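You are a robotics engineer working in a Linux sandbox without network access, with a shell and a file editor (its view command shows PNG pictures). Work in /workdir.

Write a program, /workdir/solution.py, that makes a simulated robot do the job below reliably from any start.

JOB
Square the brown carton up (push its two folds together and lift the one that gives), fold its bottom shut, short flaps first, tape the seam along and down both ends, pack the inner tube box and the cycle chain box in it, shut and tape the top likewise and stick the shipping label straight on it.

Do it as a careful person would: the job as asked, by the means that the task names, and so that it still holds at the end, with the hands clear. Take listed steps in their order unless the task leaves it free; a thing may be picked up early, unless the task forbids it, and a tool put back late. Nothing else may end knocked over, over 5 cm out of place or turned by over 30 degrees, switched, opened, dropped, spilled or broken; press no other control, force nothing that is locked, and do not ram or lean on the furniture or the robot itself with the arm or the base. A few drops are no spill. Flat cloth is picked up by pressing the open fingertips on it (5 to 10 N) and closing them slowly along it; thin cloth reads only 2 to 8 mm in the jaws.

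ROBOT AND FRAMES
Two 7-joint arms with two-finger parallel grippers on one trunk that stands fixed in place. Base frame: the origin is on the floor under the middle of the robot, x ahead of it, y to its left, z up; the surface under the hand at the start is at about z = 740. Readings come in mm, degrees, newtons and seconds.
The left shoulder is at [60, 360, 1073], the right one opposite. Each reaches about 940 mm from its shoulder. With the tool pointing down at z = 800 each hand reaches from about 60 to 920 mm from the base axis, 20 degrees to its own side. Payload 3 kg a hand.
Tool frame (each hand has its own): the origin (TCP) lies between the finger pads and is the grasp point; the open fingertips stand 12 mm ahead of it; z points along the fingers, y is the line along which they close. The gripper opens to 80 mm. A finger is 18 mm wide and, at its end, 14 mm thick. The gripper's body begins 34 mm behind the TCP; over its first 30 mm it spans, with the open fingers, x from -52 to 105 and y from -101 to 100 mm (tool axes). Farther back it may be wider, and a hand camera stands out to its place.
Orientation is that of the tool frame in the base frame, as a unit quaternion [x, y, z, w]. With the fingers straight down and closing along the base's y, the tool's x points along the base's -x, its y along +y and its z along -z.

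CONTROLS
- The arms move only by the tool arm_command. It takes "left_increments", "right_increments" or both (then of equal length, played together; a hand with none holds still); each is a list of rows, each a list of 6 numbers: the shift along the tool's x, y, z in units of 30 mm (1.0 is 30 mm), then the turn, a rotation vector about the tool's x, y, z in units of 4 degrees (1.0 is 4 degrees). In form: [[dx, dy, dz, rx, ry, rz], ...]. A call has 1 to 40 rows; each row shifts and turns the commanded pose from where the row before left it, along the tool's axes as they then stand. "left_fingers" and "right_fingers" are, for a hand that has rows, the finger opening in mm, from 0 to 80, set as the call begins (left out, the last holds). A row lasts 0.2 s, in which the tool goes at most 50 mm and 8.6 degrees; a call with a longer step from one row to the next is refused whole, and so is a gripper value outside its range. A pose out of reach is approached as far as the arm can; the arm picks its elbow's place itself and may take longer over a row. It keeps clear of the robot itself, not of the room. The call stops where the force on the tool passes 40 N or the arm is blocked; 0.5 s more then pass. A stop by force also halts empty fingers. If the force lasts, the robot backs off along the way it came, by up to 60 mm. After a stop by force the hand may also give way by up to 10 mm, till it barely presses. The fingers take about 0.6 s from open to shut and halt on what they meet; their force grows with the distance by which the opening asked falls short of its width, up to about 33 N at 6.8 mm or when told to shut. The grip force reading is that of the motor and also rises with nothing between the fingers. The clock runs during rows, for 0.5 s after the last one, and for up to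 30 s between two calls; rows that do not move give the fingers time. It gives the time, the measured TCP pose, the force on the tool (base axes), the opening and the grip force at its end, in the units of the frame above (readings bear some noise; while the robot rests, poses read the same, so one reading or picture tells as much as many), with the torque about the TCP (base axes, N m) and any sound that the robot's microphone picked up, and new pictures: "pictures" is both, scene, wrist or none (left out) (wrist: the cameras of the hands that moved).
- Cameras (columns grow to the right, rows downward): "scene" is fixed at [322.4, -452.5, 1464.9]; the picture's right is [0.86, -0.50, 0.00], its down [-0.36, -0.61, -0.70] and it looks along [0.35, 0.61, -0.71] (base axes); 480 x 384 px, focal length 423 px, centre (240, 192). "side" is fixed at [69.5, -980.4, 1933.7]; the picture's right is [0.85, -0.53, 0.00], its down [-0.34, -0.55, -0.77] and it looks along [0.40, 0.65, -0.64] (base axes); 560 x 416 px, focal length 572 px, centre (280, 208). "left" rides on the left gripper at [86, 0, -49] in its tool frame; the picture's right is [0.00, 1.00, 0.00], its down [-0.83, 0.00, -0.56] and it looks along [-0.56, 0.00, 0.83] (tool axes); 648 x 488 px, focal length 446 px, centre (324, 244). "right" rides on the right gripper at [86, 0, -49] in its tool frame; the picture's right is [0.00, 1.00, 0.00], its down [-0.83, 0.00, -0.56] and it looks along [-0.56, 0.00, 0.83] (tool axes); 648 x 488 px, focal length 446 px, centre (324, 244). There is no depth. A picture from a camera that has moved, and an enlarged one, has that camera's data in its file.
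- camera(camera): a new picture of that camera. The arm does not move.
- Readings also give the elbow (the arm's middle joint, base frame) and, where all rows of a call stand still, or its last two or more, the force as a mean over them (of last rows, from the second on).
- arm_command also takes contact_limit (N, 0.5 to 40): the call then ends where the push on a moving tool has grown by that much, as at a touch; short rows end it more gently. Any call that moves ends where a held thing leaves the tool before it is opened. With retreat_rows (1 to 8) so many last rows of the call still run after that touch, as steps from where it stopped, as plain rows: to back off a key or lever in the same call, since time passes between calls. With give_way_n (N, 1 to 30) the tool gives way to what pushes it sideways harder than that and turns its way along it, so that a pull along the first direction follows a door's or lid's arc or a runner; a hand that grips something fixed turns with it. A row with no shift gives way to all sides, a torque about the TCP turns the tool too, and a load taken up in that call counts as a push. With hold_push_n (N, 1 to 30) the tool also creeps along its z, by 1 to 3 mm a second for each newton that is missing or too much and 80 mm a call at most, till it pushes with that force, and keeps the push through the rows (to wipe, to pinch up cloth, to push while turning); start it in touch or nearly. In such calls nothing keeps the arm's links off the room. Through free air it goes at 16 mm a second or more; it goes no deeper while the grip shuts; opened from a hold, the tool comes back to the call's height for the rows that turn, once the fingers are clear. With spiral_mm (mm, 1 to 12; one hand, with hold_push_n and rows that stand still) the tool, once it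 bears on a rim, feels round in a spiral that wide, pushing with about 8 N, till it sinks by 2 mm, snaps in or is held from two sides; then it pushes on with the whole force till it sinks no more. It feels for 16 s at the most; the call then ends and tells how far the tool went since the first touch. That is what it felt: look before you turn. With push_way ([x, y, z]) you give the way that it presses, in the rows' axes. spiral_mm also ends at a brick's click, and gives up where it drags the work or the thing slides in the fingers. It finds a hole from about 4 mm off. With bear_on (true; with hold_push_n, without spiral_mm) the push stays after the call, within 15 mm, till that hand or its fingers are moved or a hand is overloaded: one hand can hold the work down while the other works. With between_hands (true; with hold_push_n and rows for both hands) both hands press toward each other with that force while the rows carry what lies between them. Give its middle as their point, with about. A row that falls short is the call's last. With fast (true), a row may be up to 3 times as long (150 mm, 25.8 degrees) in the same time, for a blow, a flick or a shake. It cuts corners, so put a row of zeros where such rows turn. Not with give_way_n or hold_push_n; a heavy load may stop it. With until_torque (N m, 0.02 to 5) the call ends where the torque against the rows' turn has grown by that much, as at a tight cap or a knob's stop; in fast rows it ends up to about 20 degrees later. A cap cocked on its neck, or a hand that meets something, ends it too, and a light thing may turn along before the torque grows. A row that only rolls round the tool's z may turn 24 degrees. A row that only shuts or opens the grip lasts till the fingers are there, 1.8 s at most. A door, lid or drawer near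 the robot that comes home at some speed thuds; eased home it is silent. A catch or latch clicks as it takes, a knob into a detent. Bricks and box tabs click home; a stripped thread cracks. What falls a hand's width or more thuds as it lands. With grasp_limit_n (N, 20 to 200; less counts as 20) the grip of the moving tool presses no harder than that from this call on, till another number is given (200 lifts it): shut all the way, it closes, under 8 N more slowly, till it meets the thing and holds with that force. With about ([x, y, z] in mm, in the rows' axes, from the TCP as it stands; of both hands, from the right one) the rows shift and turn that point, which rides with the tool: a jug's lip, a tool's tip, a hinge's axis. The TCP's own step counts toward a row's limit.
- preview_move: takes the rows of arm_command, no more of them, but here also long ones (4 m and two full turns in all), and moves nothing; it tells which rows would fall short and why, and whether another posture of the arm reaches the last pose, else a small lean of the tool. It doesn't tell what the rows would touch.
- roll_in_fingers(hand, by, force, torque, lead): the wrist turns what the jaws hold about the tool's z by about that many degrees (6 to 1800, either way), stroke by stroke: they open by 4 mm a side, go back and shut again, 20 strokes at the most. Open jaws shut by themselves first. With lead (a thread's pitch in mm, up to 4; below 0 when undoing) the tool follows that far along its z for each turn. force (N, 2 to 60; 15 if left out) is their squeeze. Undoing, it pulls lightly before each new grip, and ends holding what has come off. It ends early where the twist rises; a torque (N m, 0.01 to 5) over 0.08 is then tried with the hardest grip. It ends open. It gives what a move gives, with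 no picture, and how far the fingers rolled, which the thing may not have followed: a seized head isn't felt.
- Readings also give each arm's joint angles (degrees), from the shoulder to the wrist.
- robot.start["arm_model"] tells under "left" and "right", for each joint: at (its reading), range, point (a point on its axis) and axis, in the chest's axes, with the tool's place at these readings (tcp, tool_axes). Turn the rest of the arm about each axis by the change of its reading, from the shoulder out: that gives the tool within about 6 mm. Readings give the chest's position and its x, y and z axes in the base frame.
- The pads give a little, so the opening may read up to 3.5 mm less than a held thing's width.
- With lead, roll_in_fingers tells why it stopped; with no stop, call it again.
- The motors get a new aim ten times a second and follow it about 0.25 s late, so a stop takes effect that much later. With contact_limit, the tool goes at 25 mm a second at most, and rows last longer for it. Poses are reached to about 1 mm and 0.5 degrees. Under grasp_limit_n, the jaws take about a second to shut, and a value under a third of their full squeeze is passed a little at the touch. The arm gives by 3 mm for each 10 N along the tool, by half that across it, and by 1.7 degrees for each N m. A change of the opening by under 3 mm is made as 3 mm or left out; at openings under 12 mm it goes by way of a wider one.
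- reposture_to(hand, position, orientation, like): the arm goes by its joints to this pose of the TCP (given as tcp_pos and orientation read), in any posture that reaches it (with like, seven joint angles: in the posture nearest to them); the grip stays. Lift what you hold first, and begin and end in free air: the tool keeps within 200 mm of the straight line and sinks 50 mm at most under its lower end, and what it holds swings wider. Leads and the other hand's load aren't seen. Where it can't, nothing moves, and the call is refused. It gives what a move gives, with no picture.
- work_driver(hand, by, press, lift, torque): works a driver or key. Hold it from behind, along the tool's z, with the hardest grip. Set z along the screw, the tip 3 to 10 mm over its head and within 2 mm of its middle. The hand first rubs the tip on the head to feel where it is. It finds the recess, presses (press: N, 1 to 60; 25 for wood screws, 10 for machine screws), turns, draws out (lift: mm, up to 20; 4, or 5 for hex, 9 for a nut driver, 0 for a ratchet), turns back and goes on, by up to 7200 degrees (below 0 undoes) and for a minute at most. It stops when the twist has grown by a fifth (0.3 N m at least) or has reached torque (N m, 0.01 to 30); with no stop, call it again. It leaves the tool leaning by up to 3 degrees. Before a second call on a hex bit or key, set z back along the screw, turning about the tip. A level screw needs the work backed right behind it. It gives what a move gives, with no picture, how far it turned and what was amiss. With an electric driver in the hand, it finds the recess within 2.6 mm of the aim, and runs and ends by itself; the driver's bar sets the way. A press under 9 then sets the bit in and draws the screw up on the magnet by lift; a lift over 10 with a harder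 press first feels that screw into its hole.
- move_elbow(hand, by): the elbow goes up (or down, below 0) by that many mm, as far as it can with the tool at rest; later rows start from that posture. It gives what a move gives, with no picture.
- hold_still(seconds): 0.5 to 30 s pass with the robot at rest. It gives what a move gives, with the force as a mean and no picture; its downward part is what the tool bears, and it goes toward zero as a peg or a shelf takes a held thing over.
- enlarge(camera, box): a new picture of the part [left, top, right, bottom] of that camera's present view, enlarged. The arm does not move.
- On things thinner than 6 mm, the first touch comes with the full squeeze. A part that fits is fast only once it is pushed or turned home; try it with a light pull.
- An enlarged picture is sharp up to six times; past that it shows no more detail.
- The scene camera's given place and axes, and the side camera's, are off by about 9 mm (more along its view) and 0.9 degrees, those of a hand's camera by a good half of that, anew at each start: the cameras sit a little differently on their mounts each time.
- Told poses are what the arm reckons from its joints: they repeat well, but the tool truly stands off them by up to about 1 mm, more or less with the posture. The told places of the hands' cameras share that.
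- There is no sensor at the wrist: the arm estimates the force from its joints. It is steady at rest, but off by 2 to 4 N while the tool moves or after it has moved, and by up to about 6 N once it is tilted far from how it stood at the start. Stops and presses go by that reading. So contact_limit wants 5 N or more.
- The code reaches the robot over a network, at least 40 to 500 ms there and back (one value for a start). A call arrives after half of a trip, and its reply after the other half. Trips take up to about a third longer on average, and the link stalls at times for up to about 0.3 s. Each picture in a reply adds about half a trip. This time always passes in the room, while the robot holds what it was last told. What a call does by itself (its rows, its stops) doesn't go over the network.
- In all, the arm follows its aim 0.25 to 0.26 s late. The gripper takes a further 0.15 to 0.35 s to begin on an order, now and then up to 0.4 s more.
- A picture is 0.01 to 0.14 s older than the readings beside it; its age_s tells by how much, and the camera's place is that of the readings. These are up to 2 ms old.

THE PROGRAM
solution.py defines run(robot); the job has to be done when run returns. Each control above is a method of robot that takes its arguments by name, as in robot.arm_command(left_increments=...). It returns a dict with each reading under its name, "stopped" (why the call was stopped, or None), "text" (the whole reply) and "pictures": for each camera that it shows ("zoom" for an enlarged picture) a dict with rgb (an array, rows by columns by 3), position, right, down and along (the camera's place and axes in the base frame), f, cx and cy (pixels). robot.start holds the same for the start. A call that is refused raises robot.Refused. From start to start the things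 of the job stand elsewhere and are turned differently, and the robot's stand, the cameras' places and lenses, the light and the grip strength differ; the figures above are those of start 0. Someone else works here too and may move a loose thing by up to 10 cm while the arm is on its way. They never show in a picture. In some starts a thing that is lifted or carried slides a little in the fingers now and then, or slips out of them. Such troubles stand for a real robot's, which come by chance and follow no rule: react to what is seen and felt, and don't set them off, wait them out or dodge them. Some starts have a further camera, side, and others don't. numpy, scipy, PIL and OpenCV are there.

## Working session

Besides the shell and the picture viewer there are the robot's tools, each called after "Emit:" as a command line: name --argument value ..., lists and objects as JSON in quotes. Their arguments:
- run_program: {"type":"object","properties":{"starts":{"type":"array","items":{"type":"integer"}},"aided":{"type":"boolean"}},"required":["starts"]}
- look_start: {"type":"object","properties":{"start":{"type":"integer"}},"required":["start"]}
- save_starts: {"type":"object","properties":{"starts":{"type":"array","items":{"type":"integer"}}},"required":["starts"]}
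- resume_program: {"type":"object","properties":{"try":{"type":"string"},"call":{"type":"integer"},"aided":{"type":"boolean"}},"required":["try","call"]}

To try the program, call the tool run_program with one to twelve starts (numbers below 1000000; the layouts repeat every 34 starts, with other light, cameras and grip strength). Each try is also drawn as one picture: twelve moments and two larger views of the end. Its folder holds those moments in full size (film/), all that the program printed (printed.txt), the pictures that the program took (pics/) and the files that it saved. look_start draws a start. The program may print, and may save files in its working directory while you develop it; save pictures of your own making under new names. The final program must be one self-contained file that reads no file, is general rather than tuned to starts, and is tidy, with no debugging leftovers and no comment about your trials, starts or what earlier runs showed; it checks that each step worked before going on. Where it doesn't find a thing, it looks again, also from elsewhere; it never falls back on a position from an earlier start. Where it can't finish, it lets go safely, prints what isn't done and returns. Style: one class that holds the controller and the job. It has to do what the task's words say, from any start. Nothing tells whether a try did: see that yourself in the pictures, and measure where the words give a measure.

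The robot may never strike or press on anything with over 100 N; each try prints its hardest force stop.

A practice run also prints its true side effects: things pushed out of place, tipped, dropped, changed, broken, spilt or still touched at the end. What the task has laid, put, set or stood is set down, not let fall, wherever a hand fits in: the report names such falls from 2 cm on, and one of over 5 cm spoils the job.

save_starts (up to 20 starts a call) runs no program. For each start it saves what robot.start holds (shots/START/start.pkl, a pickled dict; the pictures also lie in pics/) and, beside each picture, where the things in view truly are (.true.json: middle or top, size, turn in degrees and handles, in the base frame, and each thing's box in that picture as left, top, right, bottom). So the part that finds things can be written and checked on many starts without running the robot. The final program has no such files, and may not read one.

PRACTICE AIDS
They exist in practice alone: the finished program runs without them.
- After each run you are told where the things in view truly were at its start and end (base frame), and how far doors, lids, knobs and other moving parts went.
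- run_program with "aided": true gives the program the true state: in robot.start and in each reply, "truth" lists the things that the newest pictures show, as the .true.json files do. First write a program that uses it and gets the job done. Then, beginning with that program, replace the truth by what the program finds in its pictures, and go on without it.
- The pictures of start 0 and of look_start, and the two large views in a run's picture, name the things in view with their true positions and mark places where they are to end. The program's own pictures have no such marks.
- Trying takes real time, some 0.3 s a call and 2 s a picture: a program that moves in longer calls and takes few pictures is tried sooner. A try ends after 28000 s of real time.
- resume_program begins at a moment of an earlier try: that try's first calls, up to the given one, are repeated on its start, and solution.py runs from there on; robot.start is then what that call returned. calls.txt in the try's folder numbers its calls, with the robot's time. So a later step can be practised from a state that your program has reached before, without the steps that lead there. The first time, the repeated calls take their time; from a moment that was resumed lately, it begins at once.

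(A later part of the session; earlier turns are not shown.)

```bash
cd /workdir && cat src/4_script.py
```

```text
    # ------------------------------------------------------------------ scripts
    # The flat carton's frame lies on the table at the fold that stays down, with x toward the
    # fold that gives. The standing carton's frame lies on the table under its middle, with y
    # along its seam; its rim frame is the same at the height of the short flaps' creases.

    def sliding(self, way, spots, slant):
        """Press fingers on spots along the flat carton's middle and take it along."""
        def hand_at(hand, pose, up):
            at = carried(pose, vec(spots[hand], 0, up + np.interp(spots[hand], [0, 150], [9, 12.4])))
            if len(spots) == 1:
                return frame(at + 12.6 * Z, -Z, -pose[:3, 1] * np.sign(pose[0, 1]))
            if not slant:
                return frame(at + 12.6 * Z, -Z, pose[:3, 0] * (spots[hand] - spots[OTHER[hand]]))
            return shift(2 * Z) @ by_tip(lean(at, (at - self.arms[hand]["points"][0]) * vec(1, 1, 0), slant))

        def press(poses, up, **how):
            return dict(how, **{hand: [hand_at(hand, pose, up) for pose in poses] for hand in spots})

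        height = max(110, 70 + 150 * sind(self.shear))
        return [press(way[:1], height, fingers=dict.fromkeys(spots, 80 if len(spots) == 1 else 0)),
                press(way[:1], 14, step=15), press(way[:1], -6, step=4), press(way[1:], -6, step=10, turn=3),
                press(way[-1:], height, step=15)]

    @staticmethod
    def squaring(shear, share):
        """Push the folds together, lift the one that gives and bend the tube well past square.
        `share` is the lifting hand's part of the way toward the other."""
        def pair(angle):
            squeeze = np.interp(angle, [8, 20, 35, 50, 70], [11, 6, 2, 1, 3])
            open_by, tipped = min(angle, 98), max(0, angle - 98)
            fold = vec(FLAT - 150 * cosd(open_by) - 220 * cosd(tipped), 0, 14.5 + 220 * sind(tipped))
            pusher = spin(Y, -max(0, open_by - 80)) @ frame(np.zeros(3), -Z, -X)
            if angle <= 51:
                at = fold + X * (squeeze - 9.5)
            else:
                at = (fold + X * (70 * cosd(open_by) + squeeze) + Z * (70 * (sind(open_by) - sind(51)) + 45)
                      - carried(pusher, vec(-52, 0, -45)))
            up = vec(-150 * share * (cosd(shear) - cosd(min(angle, 90))), 0, np.interp(angle, [50, 70], [0, 3]))
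            lifter = vec(FLAT + 9.5 + 2 * sind(open_by) - squeeze, 0, 14.5 + 146 * sind(open_by))
            return shift(at + up) @ pusher, frame(lifter + up, -Z, X)

        def both(angles, step=8, rest=0):
            return dict(zip(HANDS, zip(*map(pair, np.maximum(angles, first)))), step=step, rest=rest)

        first = np.clip(shear - 6, 0, 50)
        left, right = pair(first)
        last_left, last_right = pair(85)
        return [
            dict(left=[shift(vec(-21, 0, h)) @ left for h in (110, 25)], fingers=dict(left=40, right=40),
                 right=[shift(vec(21, 0, h)) @ right for h in (110, 25)], step=15),
            dict(left=[shift(-21 * X) @ left, left], right=[shift(21 * X) @ right, right], step=5),
            both([3, 6, 9, 12, 16, 20]),
            both(range(25, 95, 5)), both([95, 98], step=5), both([101, 104], step=5),
            both(range(110, 140, 5), rest=25),
            both(range(130, 80, -5)),
            dict(left=[shift(vec(-40, 0, 20)) @ last_left, shift(vec(-60, 0, 220)) @ last_left], step=15,
                 right=[shift(50 * X) @ last_right, shift(vec(50, 0, 130)) @ last_right])]

    @staticmethod
    def swing(start, end, pivot, outline, lift):
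        """Poses of a carton on its way from one rest to another, its outline `lift` over the table."""
        poses = []
        for part, up in zip(np.linspace(0, 1, 10), lift + np.zeros(10)):
            pose = between(start @ shift(pivot), end @ shift(pivot), part) @ shift(-pivot)
            poses.append(shift(Z * (TABLE + up - carried(pose, outline)[:, 2].min())) @ pose)
        return poses

    def standing_up(self, hand, lying, standing, grasp, outline):
        """Pinch a long flap of the carton, swing it upright and set it down."""
        way = self.swing(lying, standing, grasp[:3, 3], outline, np.linspace(30, 60, 10))
        back = grasp @ shift(-60 * Z)
        return [
            {hand: [lying @ grasp @ shift(-45 * Z)], "fingers": {hand: 60}},
            {hand: [lying @ grasp], "step": 10},
            {"fingers": {hand: 0}, "rest": 5, "holds": hand},
            {hand: [pose @ grasp for pose in way] + [shift(30 * Z) @ standing @ grasp], "step": 20, "turn": 4},
            {hand: [shift(-4 * Z) @ standing @ grasp], "step": 5, "touch": 8},
            {"fingers": {hand: 40}, "rest": 4},
            {hand: [standing @ back], "step": 15}]

    @staticmethod
    def short_flaps():
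        """Push both short flaps in with spread fingers and hold them bent past flat."""
        def both(*points, **how):
            return dict(how, **{hand: [by_tip(lean(vec(0, side * (112 - inward), up), -side * Y, 62))
                                       for inward, up in points] for hand, side in zip(HANDS, (1, -1))})

        return [both((-35, 115), fingers=dict(left=60, right=60)), both((-35, 50), step=15),
                both((-8, 50), (4, 50), (16, 48), (25, 40), (25, 0), (24, -12), step=6, rest=40),
                both((24, 30), (0, 60), (-35, 120), step=15)]

    @staticmethod
    def long_flaps(folder, first, angles=(0, 0)):
        """One hand rolls each long flap over by its end; the other keeps down what is folded."""
        helper, end = OTHER[folder], Y if folder == "left" else -Y
        one, two = (int(angle) for angle in angles[::int(first[0])])

        def pinch(side, angle, back=0):
            flap = Z * cosd(angle) - side * sind(angle)
            at = side * 77 + end * 97 + flap * 61 + Z * (4 - min(2, angle / 5))
            return frame(at, -end * sind(70) - flap * cosd(70), flap) @ shift(-back * Z)

        def holding(up, away=0):
            return frame(-first * 47 - end * away + Z * (4 + up), -Z, -first)

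        def pressing(angle, up=0, away=0):
            at = -end * (88 + away) + first * (77 - 45 * sind(angle)) + Z * (45 * cosd(angle) + 6 + up)
            return by_tip(lean(at, end, 60))

        def straddling(up, aside=0, away=0):
            return by_tip(lean(end * (88 + away) - first * aside + Z * (4 + up), -end, 55))

        def roll(side, start, stop):
            return [pinch(side, a) for a in np.linspace(start, stop, abs(stop - start) // 4 + 1)]

        return [
            {helper: [holding(130), holding(60)], folder: [pinch(first, one, 55)], "step": 20,
             "fingers": {helper: 80, folder: 40}},
            {helper: [holding(-3)], folder: [pinch(first, one)], "step": 8},
            {"fingers": {folder: 0}, "rest": 4, "holds": folder},
            {folder: roll(first, one, 40), "step": 6},
            {helper: [holding(120), holding(150, 100)], "step": 20},
            {folder: roll(first, 40, 68), "step": 6},
            {helper: [pressing(68, 90, 20), pressing(68, 25)], "fingers": {helper: 0}},
            {helper: [pressing(68, 4)], "step": 6},
            {"fingers": {folder: 10}, "rest": 3},
            {folder: [pinch(first, 68, 50)], "step": 12},
            {helper: [pressing(80), pressing(90), pressing(90, -6)], "step": 10},
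            {folder: [pinch(-first, two, 55), pinch(-first, two, 40)], "fingers": {folder: 40}},
            {folder: [pinch(-first, two)], "step": 8},
            {"fingers": {folder: 0}, "rest": 4, "holds": folder},
            {folder: roll(-first, two, 68), "step": 6, "rest": 20},
            {folder: roll(-first, 68, 40), "step": 6},
            {"fingers": {folder: 20}, "rest": 3},
            {folder: [pinch(-first, 40, 55)], "step": 12},
            {folder: [straddling(100, 10, 40), straddling(70, 10)], "fingers": {folder: 70}},
            {folder: [straddling(45, 10), straddling(25, 5), straddling(8), straddling(-3)], "step": 6},
            {helper: [pressing(90, 110, 30)], "step": 20, "rest": 30},
            {folder: [straddling(50), straddling(110, 0, 30)], "step": 10}]

    @staticmethod
    def squeezing(way, grips, outward, width):
        """Take the carton between both hands, carry it through the poses `way` and let go.

        `grips` tells each hand's pose where it touches and `outward` the left hand's way off
        the carton, both in the carton's frame."""
        def both(poses, out, up=0, **how):
            return dict(how, **{hand: [shift(up * Z) @ pose @ shift(side * out * outward) @ grips[hand]
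                                       for pose in poses] for hand, side in zip(HANDS, (1, -1))})

        clear = 18 + 14 * (abs(outward[1]) > 0.1)
        return [both(way[:1], clear, 100, fingers=dict(left=width, right=width)), both(way[:1], clear, step=15),
                both(way[:1], 0, step=4), both(way[:1], 0, rest=6, squeeze=SQUEEZE),
                both(way[1:-1], 0, step=12, turn=4, squeeze=SQUEEZE), both(way[-1:], 0, step=4, squeeze=SQUEEZE),
                both(way[-1:], clear + 6, step=5, fingers=dict.fromkeys(HANDS, width + 8)),
                both(way[-1:], clear + 6, 100, step=15)]

    def turning(self, start, end, rim, corner, slant):
        """Take two opposite corners of the carton between the fingers and put it down turned."""
        outward = unit(corner)
        at = corner * vec(76, 111, 0) - outward * 9.5
        grips = {hand: frame(side * at + (rim - 4) * Z, -Z, side * outward) for hand, side in zip(HANDS, (1, -1))}
        grips["left"] = shift(-slant / 3 * Z) @ grips["left"] @ spin(X, -slant)
        way = [shift(12 * Z) @ between(start, end, part) for part in np.linspace(0, 1, 7)]
        return self.squeezing([start, *way, end], grips, unit(at), 36)

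    def laying_down(self, start, spot, roll):
        """Lift the upturned carton by its long walls and lay it on an end wall, around `spot`."""
        end = spot @ shift(vec(0, 85, 111)) @ spin(X, 90)
        middle = vec(0, 8, 120)
        grips = {hand: spin(X, roll, middle) @ lean(middle + side * 91.5 * X, -side * X, 80)
                 for hand, side in zip(HANDS, (1, -1))}
        way = self.swing(start, end, middle, corners((-77, -112, 0), (77, 112, 169)), 15)
        return spot @ shift(-35.5 * Y), self.squeezing([start, *way, end], grips, X, 50)

    @staticmethod
    def gun_at(along, up, tilt):
        """The gun with its roller's centre there over the seam and its handle tilted back."""
        return shift(vec(0, along, up)) @ spin(X, tilt) @ frame(np.zeros(3), -X, -Z) @ shift(-ROLLER)

    def straightening(self, along, tilt, slant):
        """Hold the gun nose down over the top and push its side plate back square to the jaws."""
        gun = self.gun_at(along, 130, tilt)

        def pusher(off):
            return [lean(carried(gun, vec(105, -38, -12.5 - off)), X, -slant)]

        return [dict(left=pusher(85), right=[gun @ GUN_GRASP], fingers=dict(left=0)),
                dict(left=pusher(0), step=5), dict(left=pusher(70), step=15)]

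    def taping(self, hold_at, slant, tilt=22):
        """Press tape on up the first end, roll it along the seam and down the other, in the top's frame.
        The weaker the grip, the more the gun leans at that end, so that the wall does not pry it loose."""
        last = np.interp(self.strength, [22, 31], [-74, -58])

        def gun(*points, **how):
            return dict(how, right=[self.gun_at(*point) @ GUN_GRASP for point in points])

        def holder(*heights, **how):
            return dict(how, left=[lean(vec(0, hold_at, h), Y, -slant) @ shift(-12.6 * Z) for h in heights])

        def steadier(*heights, **how):
            return dict(how, left=[lean(vec(55 + max(0, h - 20), hold_at / 4, h), -X, 30) @ shift(-12 * Z) for h in heights])

        return [
            dict(holder(130, 65, fingers=dict(left=70)), **gun((-165, 90, tilt))),
            holder(-8, step=6, push=20),
            gun((-150, -42, tilt), step=15),
            gun((-119, -42, tilt), step=4, push=7),
            gun((-119, -38, tilt), (-126, -34, tilt), (-126, -24, tilt), (-119, -26, tilt), step=4, rest=2),
            gun((-119, -22, tilt), (-126, -18, tilt), (-126, -8, tilt), (-119, -10, tilt), step=4, rest=2),
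            gun((-129, 0, tilt), (-127, 22, tilt), (-104, 24, 10), step=6),
            gun((-104, 8, 10), step=4, push=11),
            gun((-70, 8, 10), step=5),
            dict(left=holder(90)["left"] + steadier(190)["left"], step=25),
            gun((-20, 9, -10), (40, 9, -30), (100, 9, -45), step=7),
            steadier(20, step=20),
            steadier(-6, step=5, push=24),
            gun((108, 22, -47), (135, 22, -50), (135, -8, -54), step=6, turn=4),
            gun((127, -8, -54), (124, -8, last), (118, -8, last), step=5, turn=4, push=7),
            gun((118, -43, last), step=4),
            gun((116, -43, -50), step=4, turn=4),
            gun((116, -43, -35), step=4, turn=2),
            dict(gun((150, -45, -35), (150, 90, -35), step=12), **steadier(20, 130))]

    @staticmethod
    def packing(hand, grasp, release, width):
        """Take a box by its long sides, carry it over the flaps and let it go as low as the hand gets."""
        over = [shift(Z * (release[2, 3] + 105 - pose[2, 3])) @ pose for pose in (grasp, release)]
        return [
            {hand: [shift(110 * Z) @ grasp], "fingers": {hand: width + 18}},
            {hand: [grasp], "step": 5, "wary": True},
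            {"fingers": {hand: 0}, "rest": 7, "grip": 20, "holds": hand},
            {hand: over, "step": 20, "holds": hand},
            {hand: [release], "step": 10, "holds": hand},
            {"fingers": {hand: width + 10}, "rest": 4, "grip": 200},
            {hand: over[1:], "step": 20}]

    @staticmethod
    def dragging(hand, start, end, slant):
        """Press the fingers on a box's top and draw it along the table."""
        def at(pose, up, **how):
            return dict(how, **{hand: [pose @ pressing_at(up * Z, X, slant)]})

        return [at(start, 110, fingers={hand: 12}), at(start, 14, step=15), at(start, 3, step=4),
                at(start, -3, step=1.5, push=9), at(end, -3, step=6), at(end, 110, step=15)]

    @staticmethod
    def peeling(hand, grip):
        """Pinch the end of the label that stands out of the feeder and peel it off, in its frame.
        The jaws shut in line with the feeder's edge, so that they only bend the label up."""
        def go(*moves, **how):
            return dict(how, **{hand: [lean(vec(0, -51.5 - back, 91 + up), Y, 62) @ grip for back, up in moves]})

        return [go((33, 60), fingers={hand: 50}), go((33, 0), step=10), go((0, 0), step=5),
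                dict(fingers={hand: 0}, rest=6), go((20, 15), (45, 30), (70, 60), step=5), go((70, 180), step=12)]

    @staticmethod
    def labelling(hand, grip):
        """Lay the hanging label down from its free end and draw the fingers off it, in its frame to be."""
        def go(*points, **how):
            return dict(how, **{hand: [lean(vec(0, 57 - back, 75 + up), Y, angle) @ grip for back, up, angle in points]})

        swing = [(108 * cosd(a) - (48 - a) / 20, 108 * sind(a), np.interp(a, [36, 48], [45, 50]))
                 for a in (48, 42, 36, 30, 24, 19, 14.5)]
        return [go((72, 170, 53), step=12, turn=3), go((72, 90, 53), step=10), go(*swing, step=4),
                dict(fingers={hand: 16}, rest=5), go((125, 28, 45), step=4), go((160, 42, 45), step=6),
                go((170, 120, 45), step=15)]

    @staticmethod
    def pressing_label(hand, way, slant):
        """Press the label down with spread fingers, stretch by stretch, in its frame."""
        def at(along, up):
            return pressing_at(vec(0, along, 75 + up), way, slant)

        script = [{hand: [at(46, 110)], "fingers": {hand: 30}}]
        for along in (46, 23, 0, -23, -46):
            script += [{hand: [at(along, 14)], "step": 15}, {hand: [at(along, -3)], "step": 3, "push": 11},
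                       {hand: [at(along, 14)], "step": 10}]
        return script + [{hand: [at(-46, 110)], "step": 20}]
```

```bash
cd /workdir && sed -n 1,260p src/5_job.py
```

```text
    # ------------------------------------------------------------------ choosing where to work

    def spots(self, yaws, half, support, spacing=40):
        """Poses within reach at which a rectangle is clear of other things and its support on the table."""
        poses = np.array([place(x, y, yaw) for x in np.arange(250, 800, spacing)
                          for y in np.arange(-500, 450, spacing) for yaw in yaws])
        short = 1 - self.inside_edge(poses, support)
        poses[:, :3, 3] += np.outer(np.where(short < spacing, np.maximum(short, 0), 0), self.edge[:3])
        reach = np.max([norm(poses[:, :2, 3] - arm["points"][0, :2]) for arm in self.arms.values()], 0)
        near = norm(poses[:, :3, 3] - self.bench) < 240
        poses = poses[near & (reach < 880) & (self.inside_edge(poses, support) > 0)]
        return poses[self.clearance(poses, half) > 12]

    def inside_edge(self, poses, half):
        return (carried(poses, outline_points(half)) @ self.edge[:3] - self.edge[3]).min(-1)

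    def clearance(self, poses, half):
        return self.gap(carried(poses, outline_points(half) + 20 * Z), 0, self.solids(("table", "carton")))

    def best_spots(self, spots, tests, costs=0.0, keep=(24, 10, 6)):
        """The spots at which one of each test's scripts can be played best, the best first, and their scores."""
        scores, costs = np.full(len(spots), 20.0), costs + np.zeros(len(spots))
        if not len(spots):
            raise RuntimeError("there is no room on the table")
        for test, count in zip(tests, keep):
            scripts = [test(spot) for spot in spots]
            rated = iter(self.rate([script for options in scripts for script in options], ("carton",)))
            scores = np.minimum(scores, [max((next(rated)[0] for _ in options), default=-99) for options in scripts])
            order = np.argsort(costs - scores + 100 * (scores < 0))[:count]
            spots, scores, costs = spots[order], scores[order], costs[order]
        good = scores >= min(scores[0], max(scores[0] - 6, 2))
        return spots[good], scores[good]

    def far_left(self, spots):
        return np.maximum(0, norm(spots[:, :2, 3] - self.arms["left"]["points"][0, :2]) - 720) / 8

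    def rim(self):
        return UPRIGHT if self.under else UPTURNED

    def closing_spots(self):
        raised, later = shift(self.rim() * Z), self.taping_spots()[:3]
        return self.best_spots(self.spots((-15, 0, 15, 30), (90, 125), (85, 120)), [
            lambda spot: [placed(spot @ raised, self.short_flaps())],
            lambda spot: [placed(spot @ raised, self.long_flaps(*v)) for v in FOLDS],
            lambda spot: [script for _, script in self.turns(spot, later, self.rim())]], keep=(30, 16, 6))[0]

    def taping_spots(self):
        def script(spot, hold):
            return placed(spot @ shift((self.rim() + 6) * Z), self.taping(*hold))

        spots, self.load["right"] = np.zeros((0, 4, 4)), GUN_BALLS
        try:
            for yaws, spacing in (((55, 70, 85, 100, 115), 40), ((70, 78, 85, 92), 22)):
                spots = np.concatenate([spots, self.spots(yaws, (90, 125), (85, 120), spacing)])
                spots, scores = self.best_spots(spots, [
                    lambda spot: [[step for step in script(spot, HOLDS[0]) if "left" not in step]],
                    lambda spot: [script(spot, hold) for hold in HOLDS]], self.far_left(spots), keep=(50, 10))
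                if scores[0] > 6:
                    break
        finally:
            self.load["right"] = NO_BALLS
        return spots if self.under else self.laying_spots(spots, -scores)

    def laying_spots(self, spots, costs=0.0):
        return self.best_spots(spots, [lambda spot: [
            script for end in self.ends_near(spot)[:6] for _, script in self.lay_downs(spot, end)]], costs)[0]

    def ends_near(self, start):
        spots = self.spots((70, 90, 110), (90, 100), (85, 92), 40)
        return spots[np.argsort([distance(spot, start) for spot in spots])]

    def lay_downs(self, start, spot):
        return [self.laying_down(start, spot, roll) for roll in (-60, -45, -30)]

    def stand_ups(self, pose, shear, spots, attitude=None):
        """Ways to take the open carton by a long flap and stand it on one of the spots."""
        attitude = attitude or self.attitude
        parts, lying = carried(pose, carton_parts(attitude, self.under, shear, *self.flaps)), pose @ ATTITUDES[attitude]
        lying[:3, 3] = parts[:4].mean((0, 1)) - lying[:3, 2] * (self.rim() - 42)
        parts, options = carried(inverse(lying), parts), []
        for spot, hand, flap, way, slant, turn in itertools.product(spots, HANDS, parts[4:6], (Y, -Y), (0, 22), (0, 180)):
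            grasp, standing = lean(flap.mean(0) + 25 * Z, way, slant), spot @ spin(Z, turn)
            if (lying[:3, :3] @ grasp[:3, 2])[2] < 0.1 and np.trace(lying[:3, :3].T @ standing[:3, :3]) > -0.5:
                options.append((standing, self.standing_up(hand, lying, standing, grasp, parts.reshape(-1, 3))))
        return options

    def turns(self, start, spots, rim):
        return [(spot, self.turning(start, spot @ spin(Z, turn), rim, vec(side, 1, 0), slant))
                for spot in spots for turn, side, slant in ((0, 1, 0), (180, -1, 0), (0, 1, 20))]

    def playable(self, scripts, load=NO_BALLS):
        self.load["right"] = load
        rated = self.rate(scripts, ("carton",))
        self.load["right"] = NO_BALLS
        return max(score for score, _ in rated) > min(0, 3 - self.tries)

    # ------------------------------------------------------------------ the job

    def slide_flat(self, start, goals):
        """One stroke that slides the flat carton toward one of the goals, around other things."""
        to_middle, half, inward, strokes = shift(FLAT / 2 * X), (FLAT / 2, 121), self.edge[:3], {}
        for goal, share, back, aside in itertools.product(goals, (1, 0.6, 0.3), (0, 50, 100), (0, -40, 40)):
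            bulge = aside * np.cross(Z, inward) - back * inward
            way = np.array([shift(bulge * sind(180 * t)) @ between(start, goal, t)
                            for t in np.linspace(0, share, 9)])
            clear = self.clearance(way, half)
            cost = (20 * (1 - share) + distance(start, goal) / 60 + norm(bulge) / 40
                    + max(0, min(clear[0], 8) - clear.min()))
            if self.inside_edge(way, (0, 0)).min() > 45:
                strokes.setdefault(share, []).append((cost, way @ inverse(to_middle)))
        options = []
        for cost, way in (s for group in strokes.values() for s in sorted(group, key=lambda s: s[0])[:8]):
            for near, far in ((35, 335), (35, 250), (120, 335)) if self.shear < 15 else ((160, 345),):
                if min(self.inside_edge(way @ shift(x * X), (0, 0)).min() for x in (near, far)) > 20:
                    options += [(cost - (far - near) / 40, list(way), dict(zip(hands, (near, far))), slant)
                                for hands in (HANDS, HANDS[::-1]) for slant in (0, 30)]
        for goal, hand in itertools.product(goals, HANDS):
            way = np.array([shift(t * (goal - start)[:3, 3]) @ start for t in (0, 0.5, 1)])
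            clear = self.clearance(way, half)
            options.append((max(0, min(clear[0], 8) - clear.min()) + distance(start, goal) / 60
                            + 30 * abs(wrap(heading(goal) - heading(start))) * 3 / distance(start, goal),
                            list(way @ inverse(to_middle)), {hand: 220}, 0))
        costs, ways, spots, slants = zip(*options)
        chosen = self.work("slide the carton", "carton", list(map(self.sliding, ways, spots, slants)), np.array(costs))
        self.expect(ways[chosen][-1] @ to_middle)

    def square_up(self):
        """Square the carton where it lies, or else slide it toward a place with room for that."""
        def script(spot, share):
            return placed(spot @ shift(-FLAT / 2 * X), self.squaring(self.shear, share))

        def squared(spot, share):
            return spot @ shift((115 - 137 * share) * X)

        def best(spots):
            found = []
            for share in (0, 0.4, 0.8):
                good, scores = self.best_spots(spots, [
                    lambda spot: [script(spot, share)],
                    lambda spot: [way_up for _, way_up in self.stand_ups(squared(spot, share), 80, later)]
                ], [distance(spot, middle) / 60 for spot in spots], (30, 4))
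                found.append((scores[0] - share, share, good))
                if scores[0] > 7:
                    break
            return max(found, key=lambda entry: entry[0])

        middle = self.at["carton"] @ shift((110 + 75 * cosd(self.shear) - FLAT / 2) * X)
        later = self.closing_spots()[:2]
        score, share, _ = best(middle[None]) if self.inside_edge(middle, (FLAT / 2 + 10, 52)) > 0 else (-99, 0, ())
        if score < 9 - self.tries:
            elsewhere, _, goals = best(self.spots(np.arange(-160, -55, 12), (FLAT / 2 + 15, 121), (FLAT / 2 + 15, 58), 24))
            if score < max(elsewhere - 3, min(elsewhere, -1)):
                return self.slide_flat(middle, goals)
        self.work("square the carton", "carton", [script(middle, share)])
        self.expect(squared(middle, share), shear=80)

    def stand_up(self):
        options = self.stand_ups(self.at["carton"], self.shear, self.closing_spots()[:5])
        self.carry("stand the carton up", options, "standing")

    def carry(self, what, options, attitude):
        chosen = self.work(what, "carton", [script for _, script in options])
        self.expect(options[chosen][0], attitude=attitude)

    def fold_short_flaps(self):
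        script = placed(self.at["carton"] @ shift(self.rim() * Z), self.short_flaps())
        if not self.playable([script]):
            return self.stand_up()
        self.work("fold the short flaps", "carton", [script])
        self.shear, self.flaps = 90, np.r_[self.flaps[:2], 69, 69]

    def fold_long_flaps(self):
        scripts = [placed(self.at["carton"] @ shift(self.rim() * Z), self.long_flaps(hand, first, self.flaps[:2]))
                   for hand, first in FOLDS if first[0] * (self.flaps[0] - self.flaps[1]) > -15]
        if not self.playable(scripts):
            return self.stand_up()
        self.work("fold the long flaps", "carton", scripts)
        self.shear, self.flaps = 90, vec(53, 53, 80, 80)

    def tape(self):
        """Tape the seam, or else first turn the carton so that the gun can run along it."""
        top = self.at["carton"] @ shift((self.rim() + 6) * Z)
        scripts = [placed(top, self.taping(*hold, tilt)) for tilt in (22, 30, 14) for hold in HOLDS]
        if not self.playable(scripts, GUN_BALLS):
            return self.carry("turn the carton", self.turns(self.at["carton"], self.taping_spots(), self.rim()), "standing")
        level = self.take_gun()
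        try:
            self.play(self.aim_gun(top, scripts, level))
            self.flaps, self.tape_laid = np.full(4, 90.0), True
        finally:
            if self.holds("right"):
                self.put_gun_down()

    def aim_gun(self, top, scripts, level):
        """Bring the gun to the start of one of the scripts, sitting square in the jaws; gives that script."""
        for _ in range(4):
            chosen = self.prepare("tape the seam", scripts, np.add.outer([0, 1, 6], [0, 0.5, 1]).ravel(), ("carton",))
            turned = self.handle_angle() - level
            if turned < -3:
                break
            if turned < 2:
                if not self.in_place("carton", ["left"]):
                    raise RuntimeError("the carton is not where it was")
                return scripts[chosen]
            cures = [placed(top, self.straightening(*way)) for way in itertools.product((-40, 30), (0, -20), (45, 70))]
            self.play(cures[self.prepare("straighten the gun", cures)])
        raise RuntimeError("the gun does not sit square in the hand")

    def inspect_tape(self):
        """See from either end that tape runs along the seam and down: it is redder than card, or glares."""
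        top, self.tape_laid = self.at["carton"] @ shift((self.rim() + 6) * Z), False
        if np.mean(self.flaps[:2]) < 66:
            raise RuntimeError("the flaps stand open")
        for end in (top, top @ spin(Z, 180)):
            view = self.look_at_end(end)
            wall_in_sight = carried(inverse(end), view["camera"][:3, 3])[1] < -160
            for y, z in [(0, 0), (-35, 0), (-70, 0), (-98, 0)] + [(-112, -14), (-112, -28)] * int(wall_in_sight):
                at = self.project(view, carried(end, patch((-56, y, z), (56, y, z), 4)))
                redder, glare = (np.median(across[11:18]) - np.median(np.r_[across[:4], across[-4:]]) for across in (
                    self.pixels(view["redness"], at), np.log(self.pixels(view["light"], at))))
                if redder + 2 * max(0, glare) < (0.22 if z else 0.1) and (self.pixels(view["kinds"], at) != HIDDEN).all():
                    raise RuntimeError("a stretch of the seam or of an end is bare")
        self.flaps, self.taped = np.full(4, 90.0), True

    def look_at_end(self, end):
        """A picture of the top's end at -y: from in front of it, or else from wherever a hand gets."""
        target = carried(end, -90 * Y)
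        for reach, slants, aside in ((340, (-5, -18), 35), (260, (5, -10, -25), 49)):
            with contextlib.suppress(RuntimeError):
                return self.look(target, reach, 1, slants, heading(end) + 90 + np.arange(-aside, aside + 1, 14))[0]
        return self.look(target, 380, 1)[0]

    def take_gun(self):
        """Lift the gun; gives its handle's angle in the jaws while it still lay on the table."""
        grasp = self.see("tape gun") @ GUN_GRASP
        self.work("take the tape gun", "tape gun", [[
            dict(right=[shift(110 * Z) @ grasp], fingers=dict(right=60)), dict(right=[grasp], step=5, wary=True),
            dict(fingers=dict(right=0), rest=5, holds="right")]])
        if self.gun_place is None:
            self.gun_place = self.at["tape gun"]
        self.load["right"], level = GUN_BALLS, self.handle_angle()
        del self.things["tape gun"]
        self.play([dict(right=[shift(200 * Z) @ grasp], step=15, holds="right")])
        return level

    def put_gun_down(self):
        grasp = self.gun_place @ GUN_GRASP
        self.at["tape gun"] = self.gun_place
        script = [dict(right=[shift(h * Z) @ grasp for h in (200, 20)], step=15, holds="right"),
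                  dict(right=[grasp], step=4), dict(fingers=dict(right=50), rest=4),
                  dict(right=[shift(120 * Z) @ grasp], step=20)]
        self.prepare("put the tape gun back", [script], ignore=("table",))
        self.play(script)
        self.load["right"] = NO_BALLS
        self.mark("tape gun", self.gun_place)
        if self.in_place("tape gun", ["right"]):
            self.gun_place = None

    def return_gun(self):
        """Bring a gun that got out of the hand back to its place."""
```

```bash
cd /workdir && sed -n 260,500p src/5_job.py; cat src/9_tail.py; cat src/dev.py
```

```text
        """Bring a gun that got out of the hand back to its place."""
        if not self.holds("right"):
            if distance(self.see("tape gun"), self.gun_place) < 30:
                self.gun_place = None
                return
            self.take_gun()
        self.put_gun_down()

    def turn_over(self):
        """Lay the carton, its bottom taped, on an end wall, from where it can be stood upright."""
        if not self.under:
            self.attitude, self.under, self.flaps, self.taped = "on its head", 90, np.zeros(4), False
        start, later = self.at["carton"], self.closing_spots()[:3]
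        ends, scores = self.best_spots(self.ends_near(start)[:70], [
            lambda end: [script for _, script in self.lay_downs(start, end)],
            lambda end: [script for _, script in self.stand_ups(
                self.lay_downs(start, end)[0][0], 90, later, "on its end")]], keep=(30, 4))
        if scores[0] > -1:
            return self.carry("lay the carton down", [o for end in ends for o in self.lay_downs(start, end)], "on its end")
        spots = self.laying_spots(self.spots((75, 100), (90, 125), (85, 120), 50))
        self.carry("shift the carton", self.turns(start, spots[:8], UPTURNED), "on its head")

    def packings(self, name, box):
        """Ways to take a box from the pose `box` into the carton's free half, each with its cost."""
        _, width, height = self.looks[name]["size"]
        carton, options = self.at["carton"], []
        taken = [carried(inverse(carton), self.at[other][:3, 3])[1] for other in GOODS if other not in self.to_pack]
        grasps = [(0, 4, 0), (0, 0, 0), (-22, 4, 0), (22, 4, 0), (0, 4, -20), (-22, 4, -20), (22, 4, -20)]
        for hand, turn, (along, depth, slant), half, side in itertools.product(
                HANDS, (0, 180), grasps, (0, 180), [-np.copysign(1, taken[0])] if taken else (1, -1)):
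            grasp = spin(Z, turn) @ lean(vec(along, 0, height - depth), X, slant)
            release = carton @ shift(vec(0, 37 * side, 134 + depth - height)) @ spin(Z, half) @ grasp
            if self.clear_of_carton(box @ grasp):
                options.append((abs(along) / 8 - slant / 4 - depth / 2, self.packing(hand, box @ grasp, release, width)))
        return options

    def clear_of_carton(self, tool):
        return self.gap(carried(tool, HAND_BALLS[:, :3]), HAND_BALLS[:, 3], self.things["carton"]) > 5

    def pack(self):
        """Put the next box into the carton, or else first drag it to where a hand can take it."""
        name = self.to_pack[0]
        if self.tries > 1 and self.seen_inside(name):
            return
        options = self.packings(name, self.see(name))
        rated = self.rate([script for _, script in options], (name, "carton"))
        options = [option for option, (score, _) in zip(options, rated) if score > 4 * (1 < self.tries < 7)]
        if not options:
            return self.to_pack.reverse() if len(self.to_pack) > 1 and self.tries % 2 else self.drag(name)
        costs, scripts = zip(*options)
        self.work("pack the " + name, name, scripts, np.array(costs))
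        if not self.seen_inside(name):
            raise RuntimeError("the %s is not seen in the carton" % name)

    def seen_inside(self, name):
        """Look into the carton, and tick the box off if it is there."""
        carton, marks = self.at["carton"] @ shift(7 * Z), self.looks[name]["marks"][:1]
        pose, score = self.search(self.look(carried(carton, 60 * Z), 420, 1, (30, 24)), marks, carton, 70, 96)
        if score > 0 and (np.abs(carried(inverse(carton), pose[:3, 3])) < (60, 95, 1)).all():
            self.at[name] = pose
            del self.things[name]
            self.to_pack.remove(name)
        return name not in self.to_pack

    def drag(self, name):
        box, (length, width, height) = self.at[name], self.looks[name]["size"]
        half, others = (length / 2, width / 2), self.solids(("table", name))
        ways = np.array([[shift(part * reach * vec(cosd(a), sind(a), 0)) @ box for part in (0, 0.3, 0.6, 1)]
                         for a in range(0, 360, 30) for reach in (50, 90, 130)])
        gaps = self.gap(carried(ways, outline_points(half) + 20 * Z), 0, others)
        goals = ways[(gaps.min(1) > np.minimum(gaps[:, 0], 6) - 3) & (self.inside_edge(ways[:, -1], half) > 0), -1]
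        del self.things[name]
        try:
            goals = self.best_spots(goals, [lambda goal: [script for _, script in self.packings(name, goal)]],
                                    [distance(goal, box) / 20 for goal in goals], (4,))[0]
        finally:
            self.mark(name, box)
        tops = [shift(height * Z) @ spin(Z, a) for a in range(0, 360, 30)]
        options = [(goal, self.dragging(hand, box @ top, goal @ top, slant))
                   for goal, hand, top, slant in itertools.product(goals, HANDS, tops, (0, -25, 25))
                   if self.clear_of_carton(box @ top @ lean(0 * Z, X, slant))]
        chosen = self.work("drag the " + name, name, [script for _, script in options])
        self.mark(name, options[chosen][0])

    @staticmethod
    def label_spots(carton):
        """Where the label's frame may come to lie: along either half of the top, either way round."""
        return [carton @ spin(Z, turn) @ shift(vec(side, -20, UPRIGHT + 6 - 75))
                for turn in (0, 180) for side in (-33, 33)]

    def label_options(self, label, grips, carton):
        return [(hand, grip, placed(label, self.peeling(hand, grip)) + placed(spot, self.labelling(hand, grip)))
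                for hand, grip in grips for spot in self.label_spots(carton)]

    def take_label(self):
        """Pinch the label off its feeder, or else first move the carton to where it can be laid on."""
        label, carton = self.see("label"), self.at["carton"]
        del self.things["label"][1:]                     # only the feeder itself is now to be kept clear of
        grips = [(hand, shift((12.6 - 12.6 * cosd(aside) - 9.5 * sind(abs(aside))) * Z) @ spin(Z, roll) @ spin(Y, aside))
                 for aside in range(-60, 61, 15) for hand in HANDS for roll in (90, -90)]
        rated = self.rate([placed(label, self.peeling(*grip)) for grip in grips])
        grips = [grips[i] for i in np.argsort([-score for score, _ in rated])[:14]]
        hands, grasps, scripts = zip(*self.label_options(label, grips, carton))
        if max(score for score, _ in self.rate(scripts)) < 4 - 2 * self.tries:
            spots = self.best_spots(self.spots(range(30, 151, 20), (90, 125), (85, 120), 70), [
                lambda spot: [script for _, script in self.turns(carton, [spot], UPRIGHT)],
                lambda spot: [script for *_, script in self.label_options(label, grips[:6], spot)]], keep=(70, 4))[0]
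            return self.carry("turn the carton", self.turns(carton, spots, UPRIGHT), "standing")
        chosen = self.prepare("take the label", scripts, np.array([6 * (1 - grasp[2, 2]) for grasp in grasps]))
        if not self.in_place("label", [hands[chosen]]):
            raise RuntimeError("the label is not where it was")
        self.play(scripts[chosen][:4])
        self.busy, self.label_grip = {hands[chosen]}, grasps[chosen]
        self.play(scripts[chosen][4:6])
        self.hover_label(hands[chosen])

    def hover_label(self, hand):
        """Bring the label over the carton; gives its spot there and the rest of the script."""
        spots = self.label_spots(self.at["carton"])
        scripts = [placed(spot, self.labelling(hand, self.label_grip)) for spot in spots]
        direct = [[{hand: [self.aim[hand]]}] + script for script in scripts]
        try:
            chosen = self.prepare("carry the label over", direct, np.array([
                distance(self.aim[hand], script[0][hand][0]) / 40 for script in scripts]))
        except RuntimeError:
            self.busy = set()
            chosen = self.prepare("bring the label over", scripts)
        finally:
            self.busy = {hand}
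        self.play(scripts[chosen][:1])
        return spots[chosen], scripts[chosen][1:]

    def see_twist(self, hand):
        """Take note of how the label has turned in the fingers."""
        pinch = self.tool(hand) @ inverse(self.label_grip) @ frame(np.zeros(3), X, Y)
        views = self.look(carried(pinch, 60 * Y), 380, 1)
        pose = self.search(views, [(scatter(hanging_label(28), 12), ("white",))], pinch, 0, 36)[0]
        pose, _, share = self.fit(views, hanging_label, ("white",), pose, [28], [10])
        if share > 0.5:
            self.label_grip = spin(X, -heading(inverse(pinch) @ pose)) @ self.label_grip

    def stick_label(self):
        """Lay the label on the carton and let go of it, the other hand keeping it down if it gets there."""
        hand, = self.busy
        self.hover_label(hand)
        self.see_twist(hand)
        spot, script = self.hover_label(hand)
        if not self.in_place("carton", [hand]):
            raise RuntimeError("the carton is not where it was")
        self.play(script[:2])
        self.label_spot = spot
        try:
            holding = [pressing[:3] for pressing in self.pressings([OTHER[hand]])]
            holding = holding[self.prepare("hold the label down", holding)]
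            self.play(holding)
        except RuntimeError:
            holding = []
        self.busy = set()
        self.play(script[2:] + [dict(step, step=20) for step in holding[:1]])

    def pressings(self, hands):
        return [placed(self.label_spot, self.pressing_label(hand, way, slant)) for hand in hands
                for way, slant in ((Y, 0), (-Y, 0), (Y, -25), (-Y, 25))]

    def press_label(self):
        """Find the label on the carton, press it down all along and see that it lies straight."""
        self.find_label()
        scripts = self.pressings(HANDS)
        self.play(scripts[self.prepare("press the label down", scripts)])
        self.find_label()
        self.labelled = True
        if abs(wrap(heading(self.label_spot) - heading(self.at["carton"]), 180)) > 8:
            raise RuntimeError("the label is not straight")

    def find_label(self):
        looks, near, self.label_spot = LOOKS["label"], self.label_spot, None
        views = self.look(carried(near, 75 * Z), 400)
        pose, score = self.search(views, looks["marks"][:1], near, 112, 36)
        if score < 0.6:
            raise RuntimeError("the label is not seen on the carton")
        self.label_spot = self.fit(views, lambda: looks["outline"], looks["colours"], pose)[0]

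    def work(self, what, thing, scripts, costs=0.0, eyes=HANDS):
        """Play the best of some scripts on a thing, if that is still in its place; gives its number."""
        chosen = self.prepare(what, scripts, costs, (thing, "carton"))
        if not self.in_place(thing, [hand for hand in eyes if hand in scripts[chosen][0]]):
            raise RuntimeError("the %s is not where it was" % thing)
        self.play(scripts[chosen])
        return chosen

    def next_step(self):
        """What the job needs next, by how the carton was last seen."""
        side = "top" if self.under else "bottom"
        if self.gun_place is not None:
            return "putting the tape gun back", self.return_gun
        if self.attitude == "on its head" or (self.taped and not self.under):
            return "turning the carton over", self.turn_over
        if self.attitude != "standing":
            if abs(self.shear - 90) > 40:
                return "squaring the carton", self.square_up
            return "standing the carton up, %s uppermost" % side, self.stand_up
        if self.tape_laid:
            return "inspecting the %s's tape" % side, self.inspect_tape
        if self.under and self.to_pack:
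            return "packing the " + self.to_pack[0], self.pack
        if min(self.flaps[2:]) < 40 and max(self.flaps[:2]) < 30:
            return "folding the %s's short flaps" % side, self.fold_short_flaps
        if min(self.flaps[:2]) < 30:
            return "folding the %s's long flaps" % side, self.fold_long_flaps
        if not self.taped:
            return "taping the " + side, self.tape
        if self.label_spot is None:
            return ("sticking the label on", self.stick_label) if self.busy else ("taking the label", self.take_label)
        return None if self.labelled else ("pressing the label down", self.press_label)

    def run(self):
        tried, what = collections.Counter(), "finding the things"
        try:
            self.survey()
            while self.next_step():
                what, step = self.next_step()
                self.tries = tried[what] = tried[what] + 1
                if self.tries > 8:
                    raise RuntimeError("it failed again and again")
                try:
                    step()
                except (RuntimeError, self.robot.Refused) as trouble:
                    print("While %s, %s; looking again." % (what, trouble))
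                if self.label_spot is None and self.load["right"] is NO_BALLS:
                    self.see_carton()
            print("The job is done.")
        except (RuntimeError, self.robot.Refused) as trouble:
            self.busy, self.load = set(), dict.fromkeys(HANDS, NO_BALLS)
            self.back_off([hand for hand in HANDS if self.asked[hand] == 0])
            print("Not done: %s and what follows it (%s)." % (what, trouble))

def run(robot):
    CartonPacker(robot).run()

# ======================= development harness =======================
import pickle, base64, time, traceback, zlib
np.set_printoptions(precision=1, suppress=True, linewidth=170)
import builtins, sys
LOG=None
def print(*a,**k):
    builtins.print(*a,**k,file=LOG or sys.stdout,flush=True)
    if LOG and a and str(a[0]).startswith(('While','Not done','The job','Trace','  File')): builtins.print(str(a[0])[:170])
def xyz(T): return '(%.0f,%.0f|%.1f)'%(*T[:2,3],heading(T))
class Counted:
    def __init__(s,r,n=0): s.r=r; s.n=n; s.start=r.start; s.Refused=r.Refused; s.truth={}; s.last=None; s.eat(r.start)
    def eat(s,a):
        for t in a.get('truth',[]): s.truth[t['name'].replace('brown carton ','').replace('brown carton','carton')]=dict(t,n=s.n)
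    def __getattr__(s,k):
        def f(**kw):
            a=getattr(s.r,k)(**kw); s.n+=1
            if a.get('pictures'): s.eat(a); s.last=a
            return a
        return f
TRUE={'tape gun':'red tape gun','label':'shipping label'}
class Dev(CartonPacker):
    verbose=1; stop_at=None; record=True
    def state(s): return {k:v for k,v in s.__dict__.items() if k not in('robot','reading','verbose','stop_at') and not callable(v)}
    def save(s,tag):
        pickle.dump((s.robot.n,s.state(),s.robot.truth),open('ck_%s.pkl'%tag,'wb'))
    def show(s,tag=''):
        print(tag,'#%d'%s.robot.n,*['%s %s F%s o%.0f'%(h[0].upper(),np.round(s.tool(h)[:3,3]).astype(int),np.round(s.force(h)).astype(int),s.opening(h)) for h in HANDS])
    def move(s,**k):
        try: CartonPacker.move(s,**k)
        except RuntimeError: s.show('   !stop'); print([l[:160] for l in s.reading['text'].splitlines() if 'reach' in l],s.joints('left'),s.joints('right')); raise
        if s.verbose>1: s.show('   '+''.join('%s%s'%(h[0],np.round(s.aim[h][:3,3]-s.tool(h)[:3,3]).astype(int)) for h in HANDS if h in k))
    def note(s,reply):
        for l in reply['text'].splitlines():
            if l.startswith('heard'): print('(%s)'%' '.join('%s%d'%(w,l.count(w)) for w in ('rip','snap','thud','click','crack') if w in l) if s.verbose<3 else l,end='')
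        return CartonPacker.note(s,reply)
    def force(s,h): return np.array(s.reading[h+'_contact_force'])
    def push(s,hand,force,way,before):
        def f():
            lever=np.cross(s.tool(hand)[:3,:3]@carried(inverse(GUN_GRASP),ROLLER),way)/1000
            if s.load[hand] is GUN_BALLS and abs(way[2])<.5: return np.subtract(before[hand+'_ft_torque'],s.reading[hand+'_ft_torque'])@lever/(lever@lever)
            return (before[hand+'_contact_force']-s.force(hand))@way
        f0=f(); o=CartonPacker.push(s,hand,force,way,before); print('[%s %.1f>%.1f %+.0fmm o%+.1f]'%(hand[0],f0,f(),o[:3,3]@way,s.opening(hand)-before[hand+'_opening']),end=''); return o
    def pixels(s,image,at):
        r=CartonPacker.pixels(image,at)
        if at.shape==(29,2) and sys._getframe(1).f_code.co_name in('inspect_tape','<genexpr>') and image.dtype!=np.uint8:
            if image is not getattr(Dev,'red',None): r2=np.log(r); print('/%.2f'%(np.median(r2[11:18])-np.median(np.r_[r2[:4],r2[-4:]])),end='')
            else: print(' %.2f'%(np.median(r[11:18])-np.median(np.r_[r[:4],r[-4:]])),end='')
        return r
    def snap(s,hand):
        v=CartonPacker.snap(s,hand); v['n']=s.robot.n; Dev.red=v['redness']
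        if s.record:
            p=s.robot.last['pictures'][hand]
            if s.load['right'] is GUN_BALLS and hand=='right' and s.robot.truth.get('red tape gun',{}).get('n')==s.robot.n: print('(gun %s)'%(carried(inverse(s.tool('right')@inverse(GUN_GRASP)),np.array(s.robot.truth['red tape gun']['centre']))-29*Z),end='')
            pickle.dump(dict(hand=hand,n=s.robot.n,pic={k:(cv2.imencode('.png',x)[1] if k=='rgb' else x) for k,x in p.items()},reading={k:x for k,x in s.reading.items() if k not in('pictures','text','truth')},truth=s.robot.last.get('truth'),state={k:x for k,x in s.state().items() if k not in('arms','random')}),open('view_%04d.pkl'%s.robot.n,'wb'))
        return v
    def prepare(s,what,scripts,costs=0.0,ignore=()):
        t=time.process_time(); rate=s.rate; got=[]
        def spy(*a,**k):
            r=rate(*a,**k); got.append(r); return r
        s.rate=spy
        try: i=CartonPacker.prepare(s,what,scripts,costs,ignore)
        except RuntimeError: print('  FAILED',what,np.sort([x for x,_ in got[0]])[::-1][:5]); s.why(scripts[np.argmax([x for x,_ in got[0]])],ignore); raise
        finally: del s.rate
        if s.verbose: print('  %s: %d/%d score %.0f #%d'%(what,i,len(scripts),got[0][i][0],s.robot.n),end=' ')
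        return i
    def why(s,script,ignore=('carton',)):
        line=timeline(script); best={}
        for h,w in line.items():
            held=np.vstack([s.hand_balls(h)]); c=carried(w,held[:,:3]); o=h+':'
            for k,pl in {**{k:[v] for k,v in s.room.items()},**s.things}.items():
                g=s.gap(c,held[:,3],pl)
                if k not in ignore and g.min()<25: o+=' %s %.0f@%d'%(k,g.min(),g.argmin())
            f=s.postures(h,[w],40,list(s.room)+list(s.things),(np.zeros((1,3)),vec(0)))[0]
            if f:
                sc,q=f[0]; a=s.arms[h]; m=np.minimum(q-a['low'],a['high']-q); m[:,3]=np.minimum(m[:,3],q[:,3]-35); k,j=np.unravel_index(m.argmin(),m.shape); g=s.own_gap(*s.balls(h,q))
                o+=' | arm %.0f q%d %.0f@%d/%d own %.0f@%d miss %.0f'%(sc,j+1,m.min(),k,len(w),g.min(),g.argmin(),norm(s.forward(h,q)[0][:,:3,3]-w[:,:3,3]).max()); best[h]=q
            else: o+=' | no posture'
            print('   ',o)
        if len(best)==2:
            g=s.apart(*(s.balls(h,q) for h,q in best.items())); L=17; g[:,L:,L:]=99; print('    pair %.0f'%g.min(),np.unravel_index(g.argmin(),g.shape))
    def true_carton(s,n0):
        T={k:t for k,t in s.robot.truth.items() if t['n']>n0}
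        if not T: return ''
        P=carried(s.at['carton'],s.carton()); C=P.mean(1); e=[]
        for k,t in T.items():
            if k=='carton' or k.endswith('wall'): d=t['centre']-C[:4]; e.append(d[norm(d).argmin()])
        return ' err %s'%np.mean(e,0) if e else '' , ' '.join('%s=%.0f'%(''.join(w[0] if w!='back' else 'K' for w in n.split()),t['now']) for n,t in sorted(T.items()) if 'now' in t and ('flap' not in n or 2<abs(t['now'])<88) and n not in ('back wall',))
    def find_carton(s,views,guesses):
        q=CartonPacker.find_carton(s,views,guesses)
        print('\n    C q%.2f'%q,s.attitude,xyz(s.at['carton']),'sh %.0f'%s.shear,np.round(s.flaps).astype(int),*s.true_carton(min(v['n'] for v in views)-1),'#%d'%s.robot.n); return q
    def find(s,name,views,near,radius,turn=180):
        ok=CartonPacker.find(s,name,views,near,radius,turn); t=s.robot.truth.get(TRUE.get(name,name))
        if not ok: print('<%s?>'%name,end='')
        elif t: T=place(*t['centre'][:2],t['yaw']); print('<%s %s %.1f>'%(name[:5],(inverse(T)@s.at[name])[:2,3],wrap(heading(s.at[name])-heading(T),180 if name in GOODS else 360)),end='')
        return ok
    def fit(s,views,model,colours,pose,*a,**k):
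        r=CartonPacker.fit(s,views,model,colours,pose,*a,**k)
        if model is hanging_label:
            h,=s.busy; D=inverse(s.tool(h)@inverse(s.label_grip)@frame(np.zeros(3),X,Y))@r[0]; print('\n    TWIST %.1f'%heading(D),D[:3,3],'sag',r[1],'share %.2f'%r[2],'#%d'%s.robot.n)
        return r
    def handle_angle(s):
        a=CartonPacker.handle_angle(s); print('(h %.1f)'%a,end=''); return a
    def press_label(s):
        CartonPacker.press_label(s); t=s.robot.truth.get('shipping label'); print('LABEL %.1f'%wrap(heading(s.label_spot)-heading(s.at['carton']),180),carried(inverse(s.at['carton']),s.label_spot[:3,3]),t and t.get('yaw'))
    def edges(s,view,parts,colours,reach):
        r=CartonPacker.edges(s,view,parts,colours,reach)
        if reach==10: print('{%d/%d}'%(len(r[0][0]),r[1]),end='')
        return r
    def next_step(s):
        r=CartonPacker.next_step(s)
        if r and getattr(s,'told',None)!=s.robot.n:
            s.told=s.robot.n; s.save(s.robot.n); print('== %s #%d t%.0f cpu%.0f'%(r[0],s.robot.n,s.reading['clock'],time.process_time()))
            if s.stop_at and s.stop_at in r[0]: raise KeyboardInterrupt
        return r
    def survey(s):
        if 'carton' not in s.at: CartonPacker.survey(s)
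def run(robot):
    global LOG
    r=Counted(robot); LOG=None if globals().get('LOUD') else open('log.txt','w')
    if 'arm_model' not in r.start: r.start=dict(pickle.loads(zlib.decompress(base64.b64decode(START))),**r.start)
    if STATE:
        r.n,d,tr=pickle.loads(zlib.decompress(base64.b64decode(STATE))); r.truth=dict(tr,**r.truth)
        if 'left_tcp_pos' not in r.start: r.start=dict(r.start,**robot.hold_still(seconds=0.5)); r.n+=1
    b=Dev(r)
    if STATE: b.__dict__.update(d); b.told=None; b.load={h:GUN_BALLS if len(v) else NO_BALLS for h,v in b.load.items()}
    try: main(b)
    except KeyboardInterrupt: pass
    except Exception:
        print(''.join(traceback.format_exc().splitlines(True)[-9:])[-900:]); b.show(); print(b.reading['text'][-300:]); r.camera(camera='side')
```

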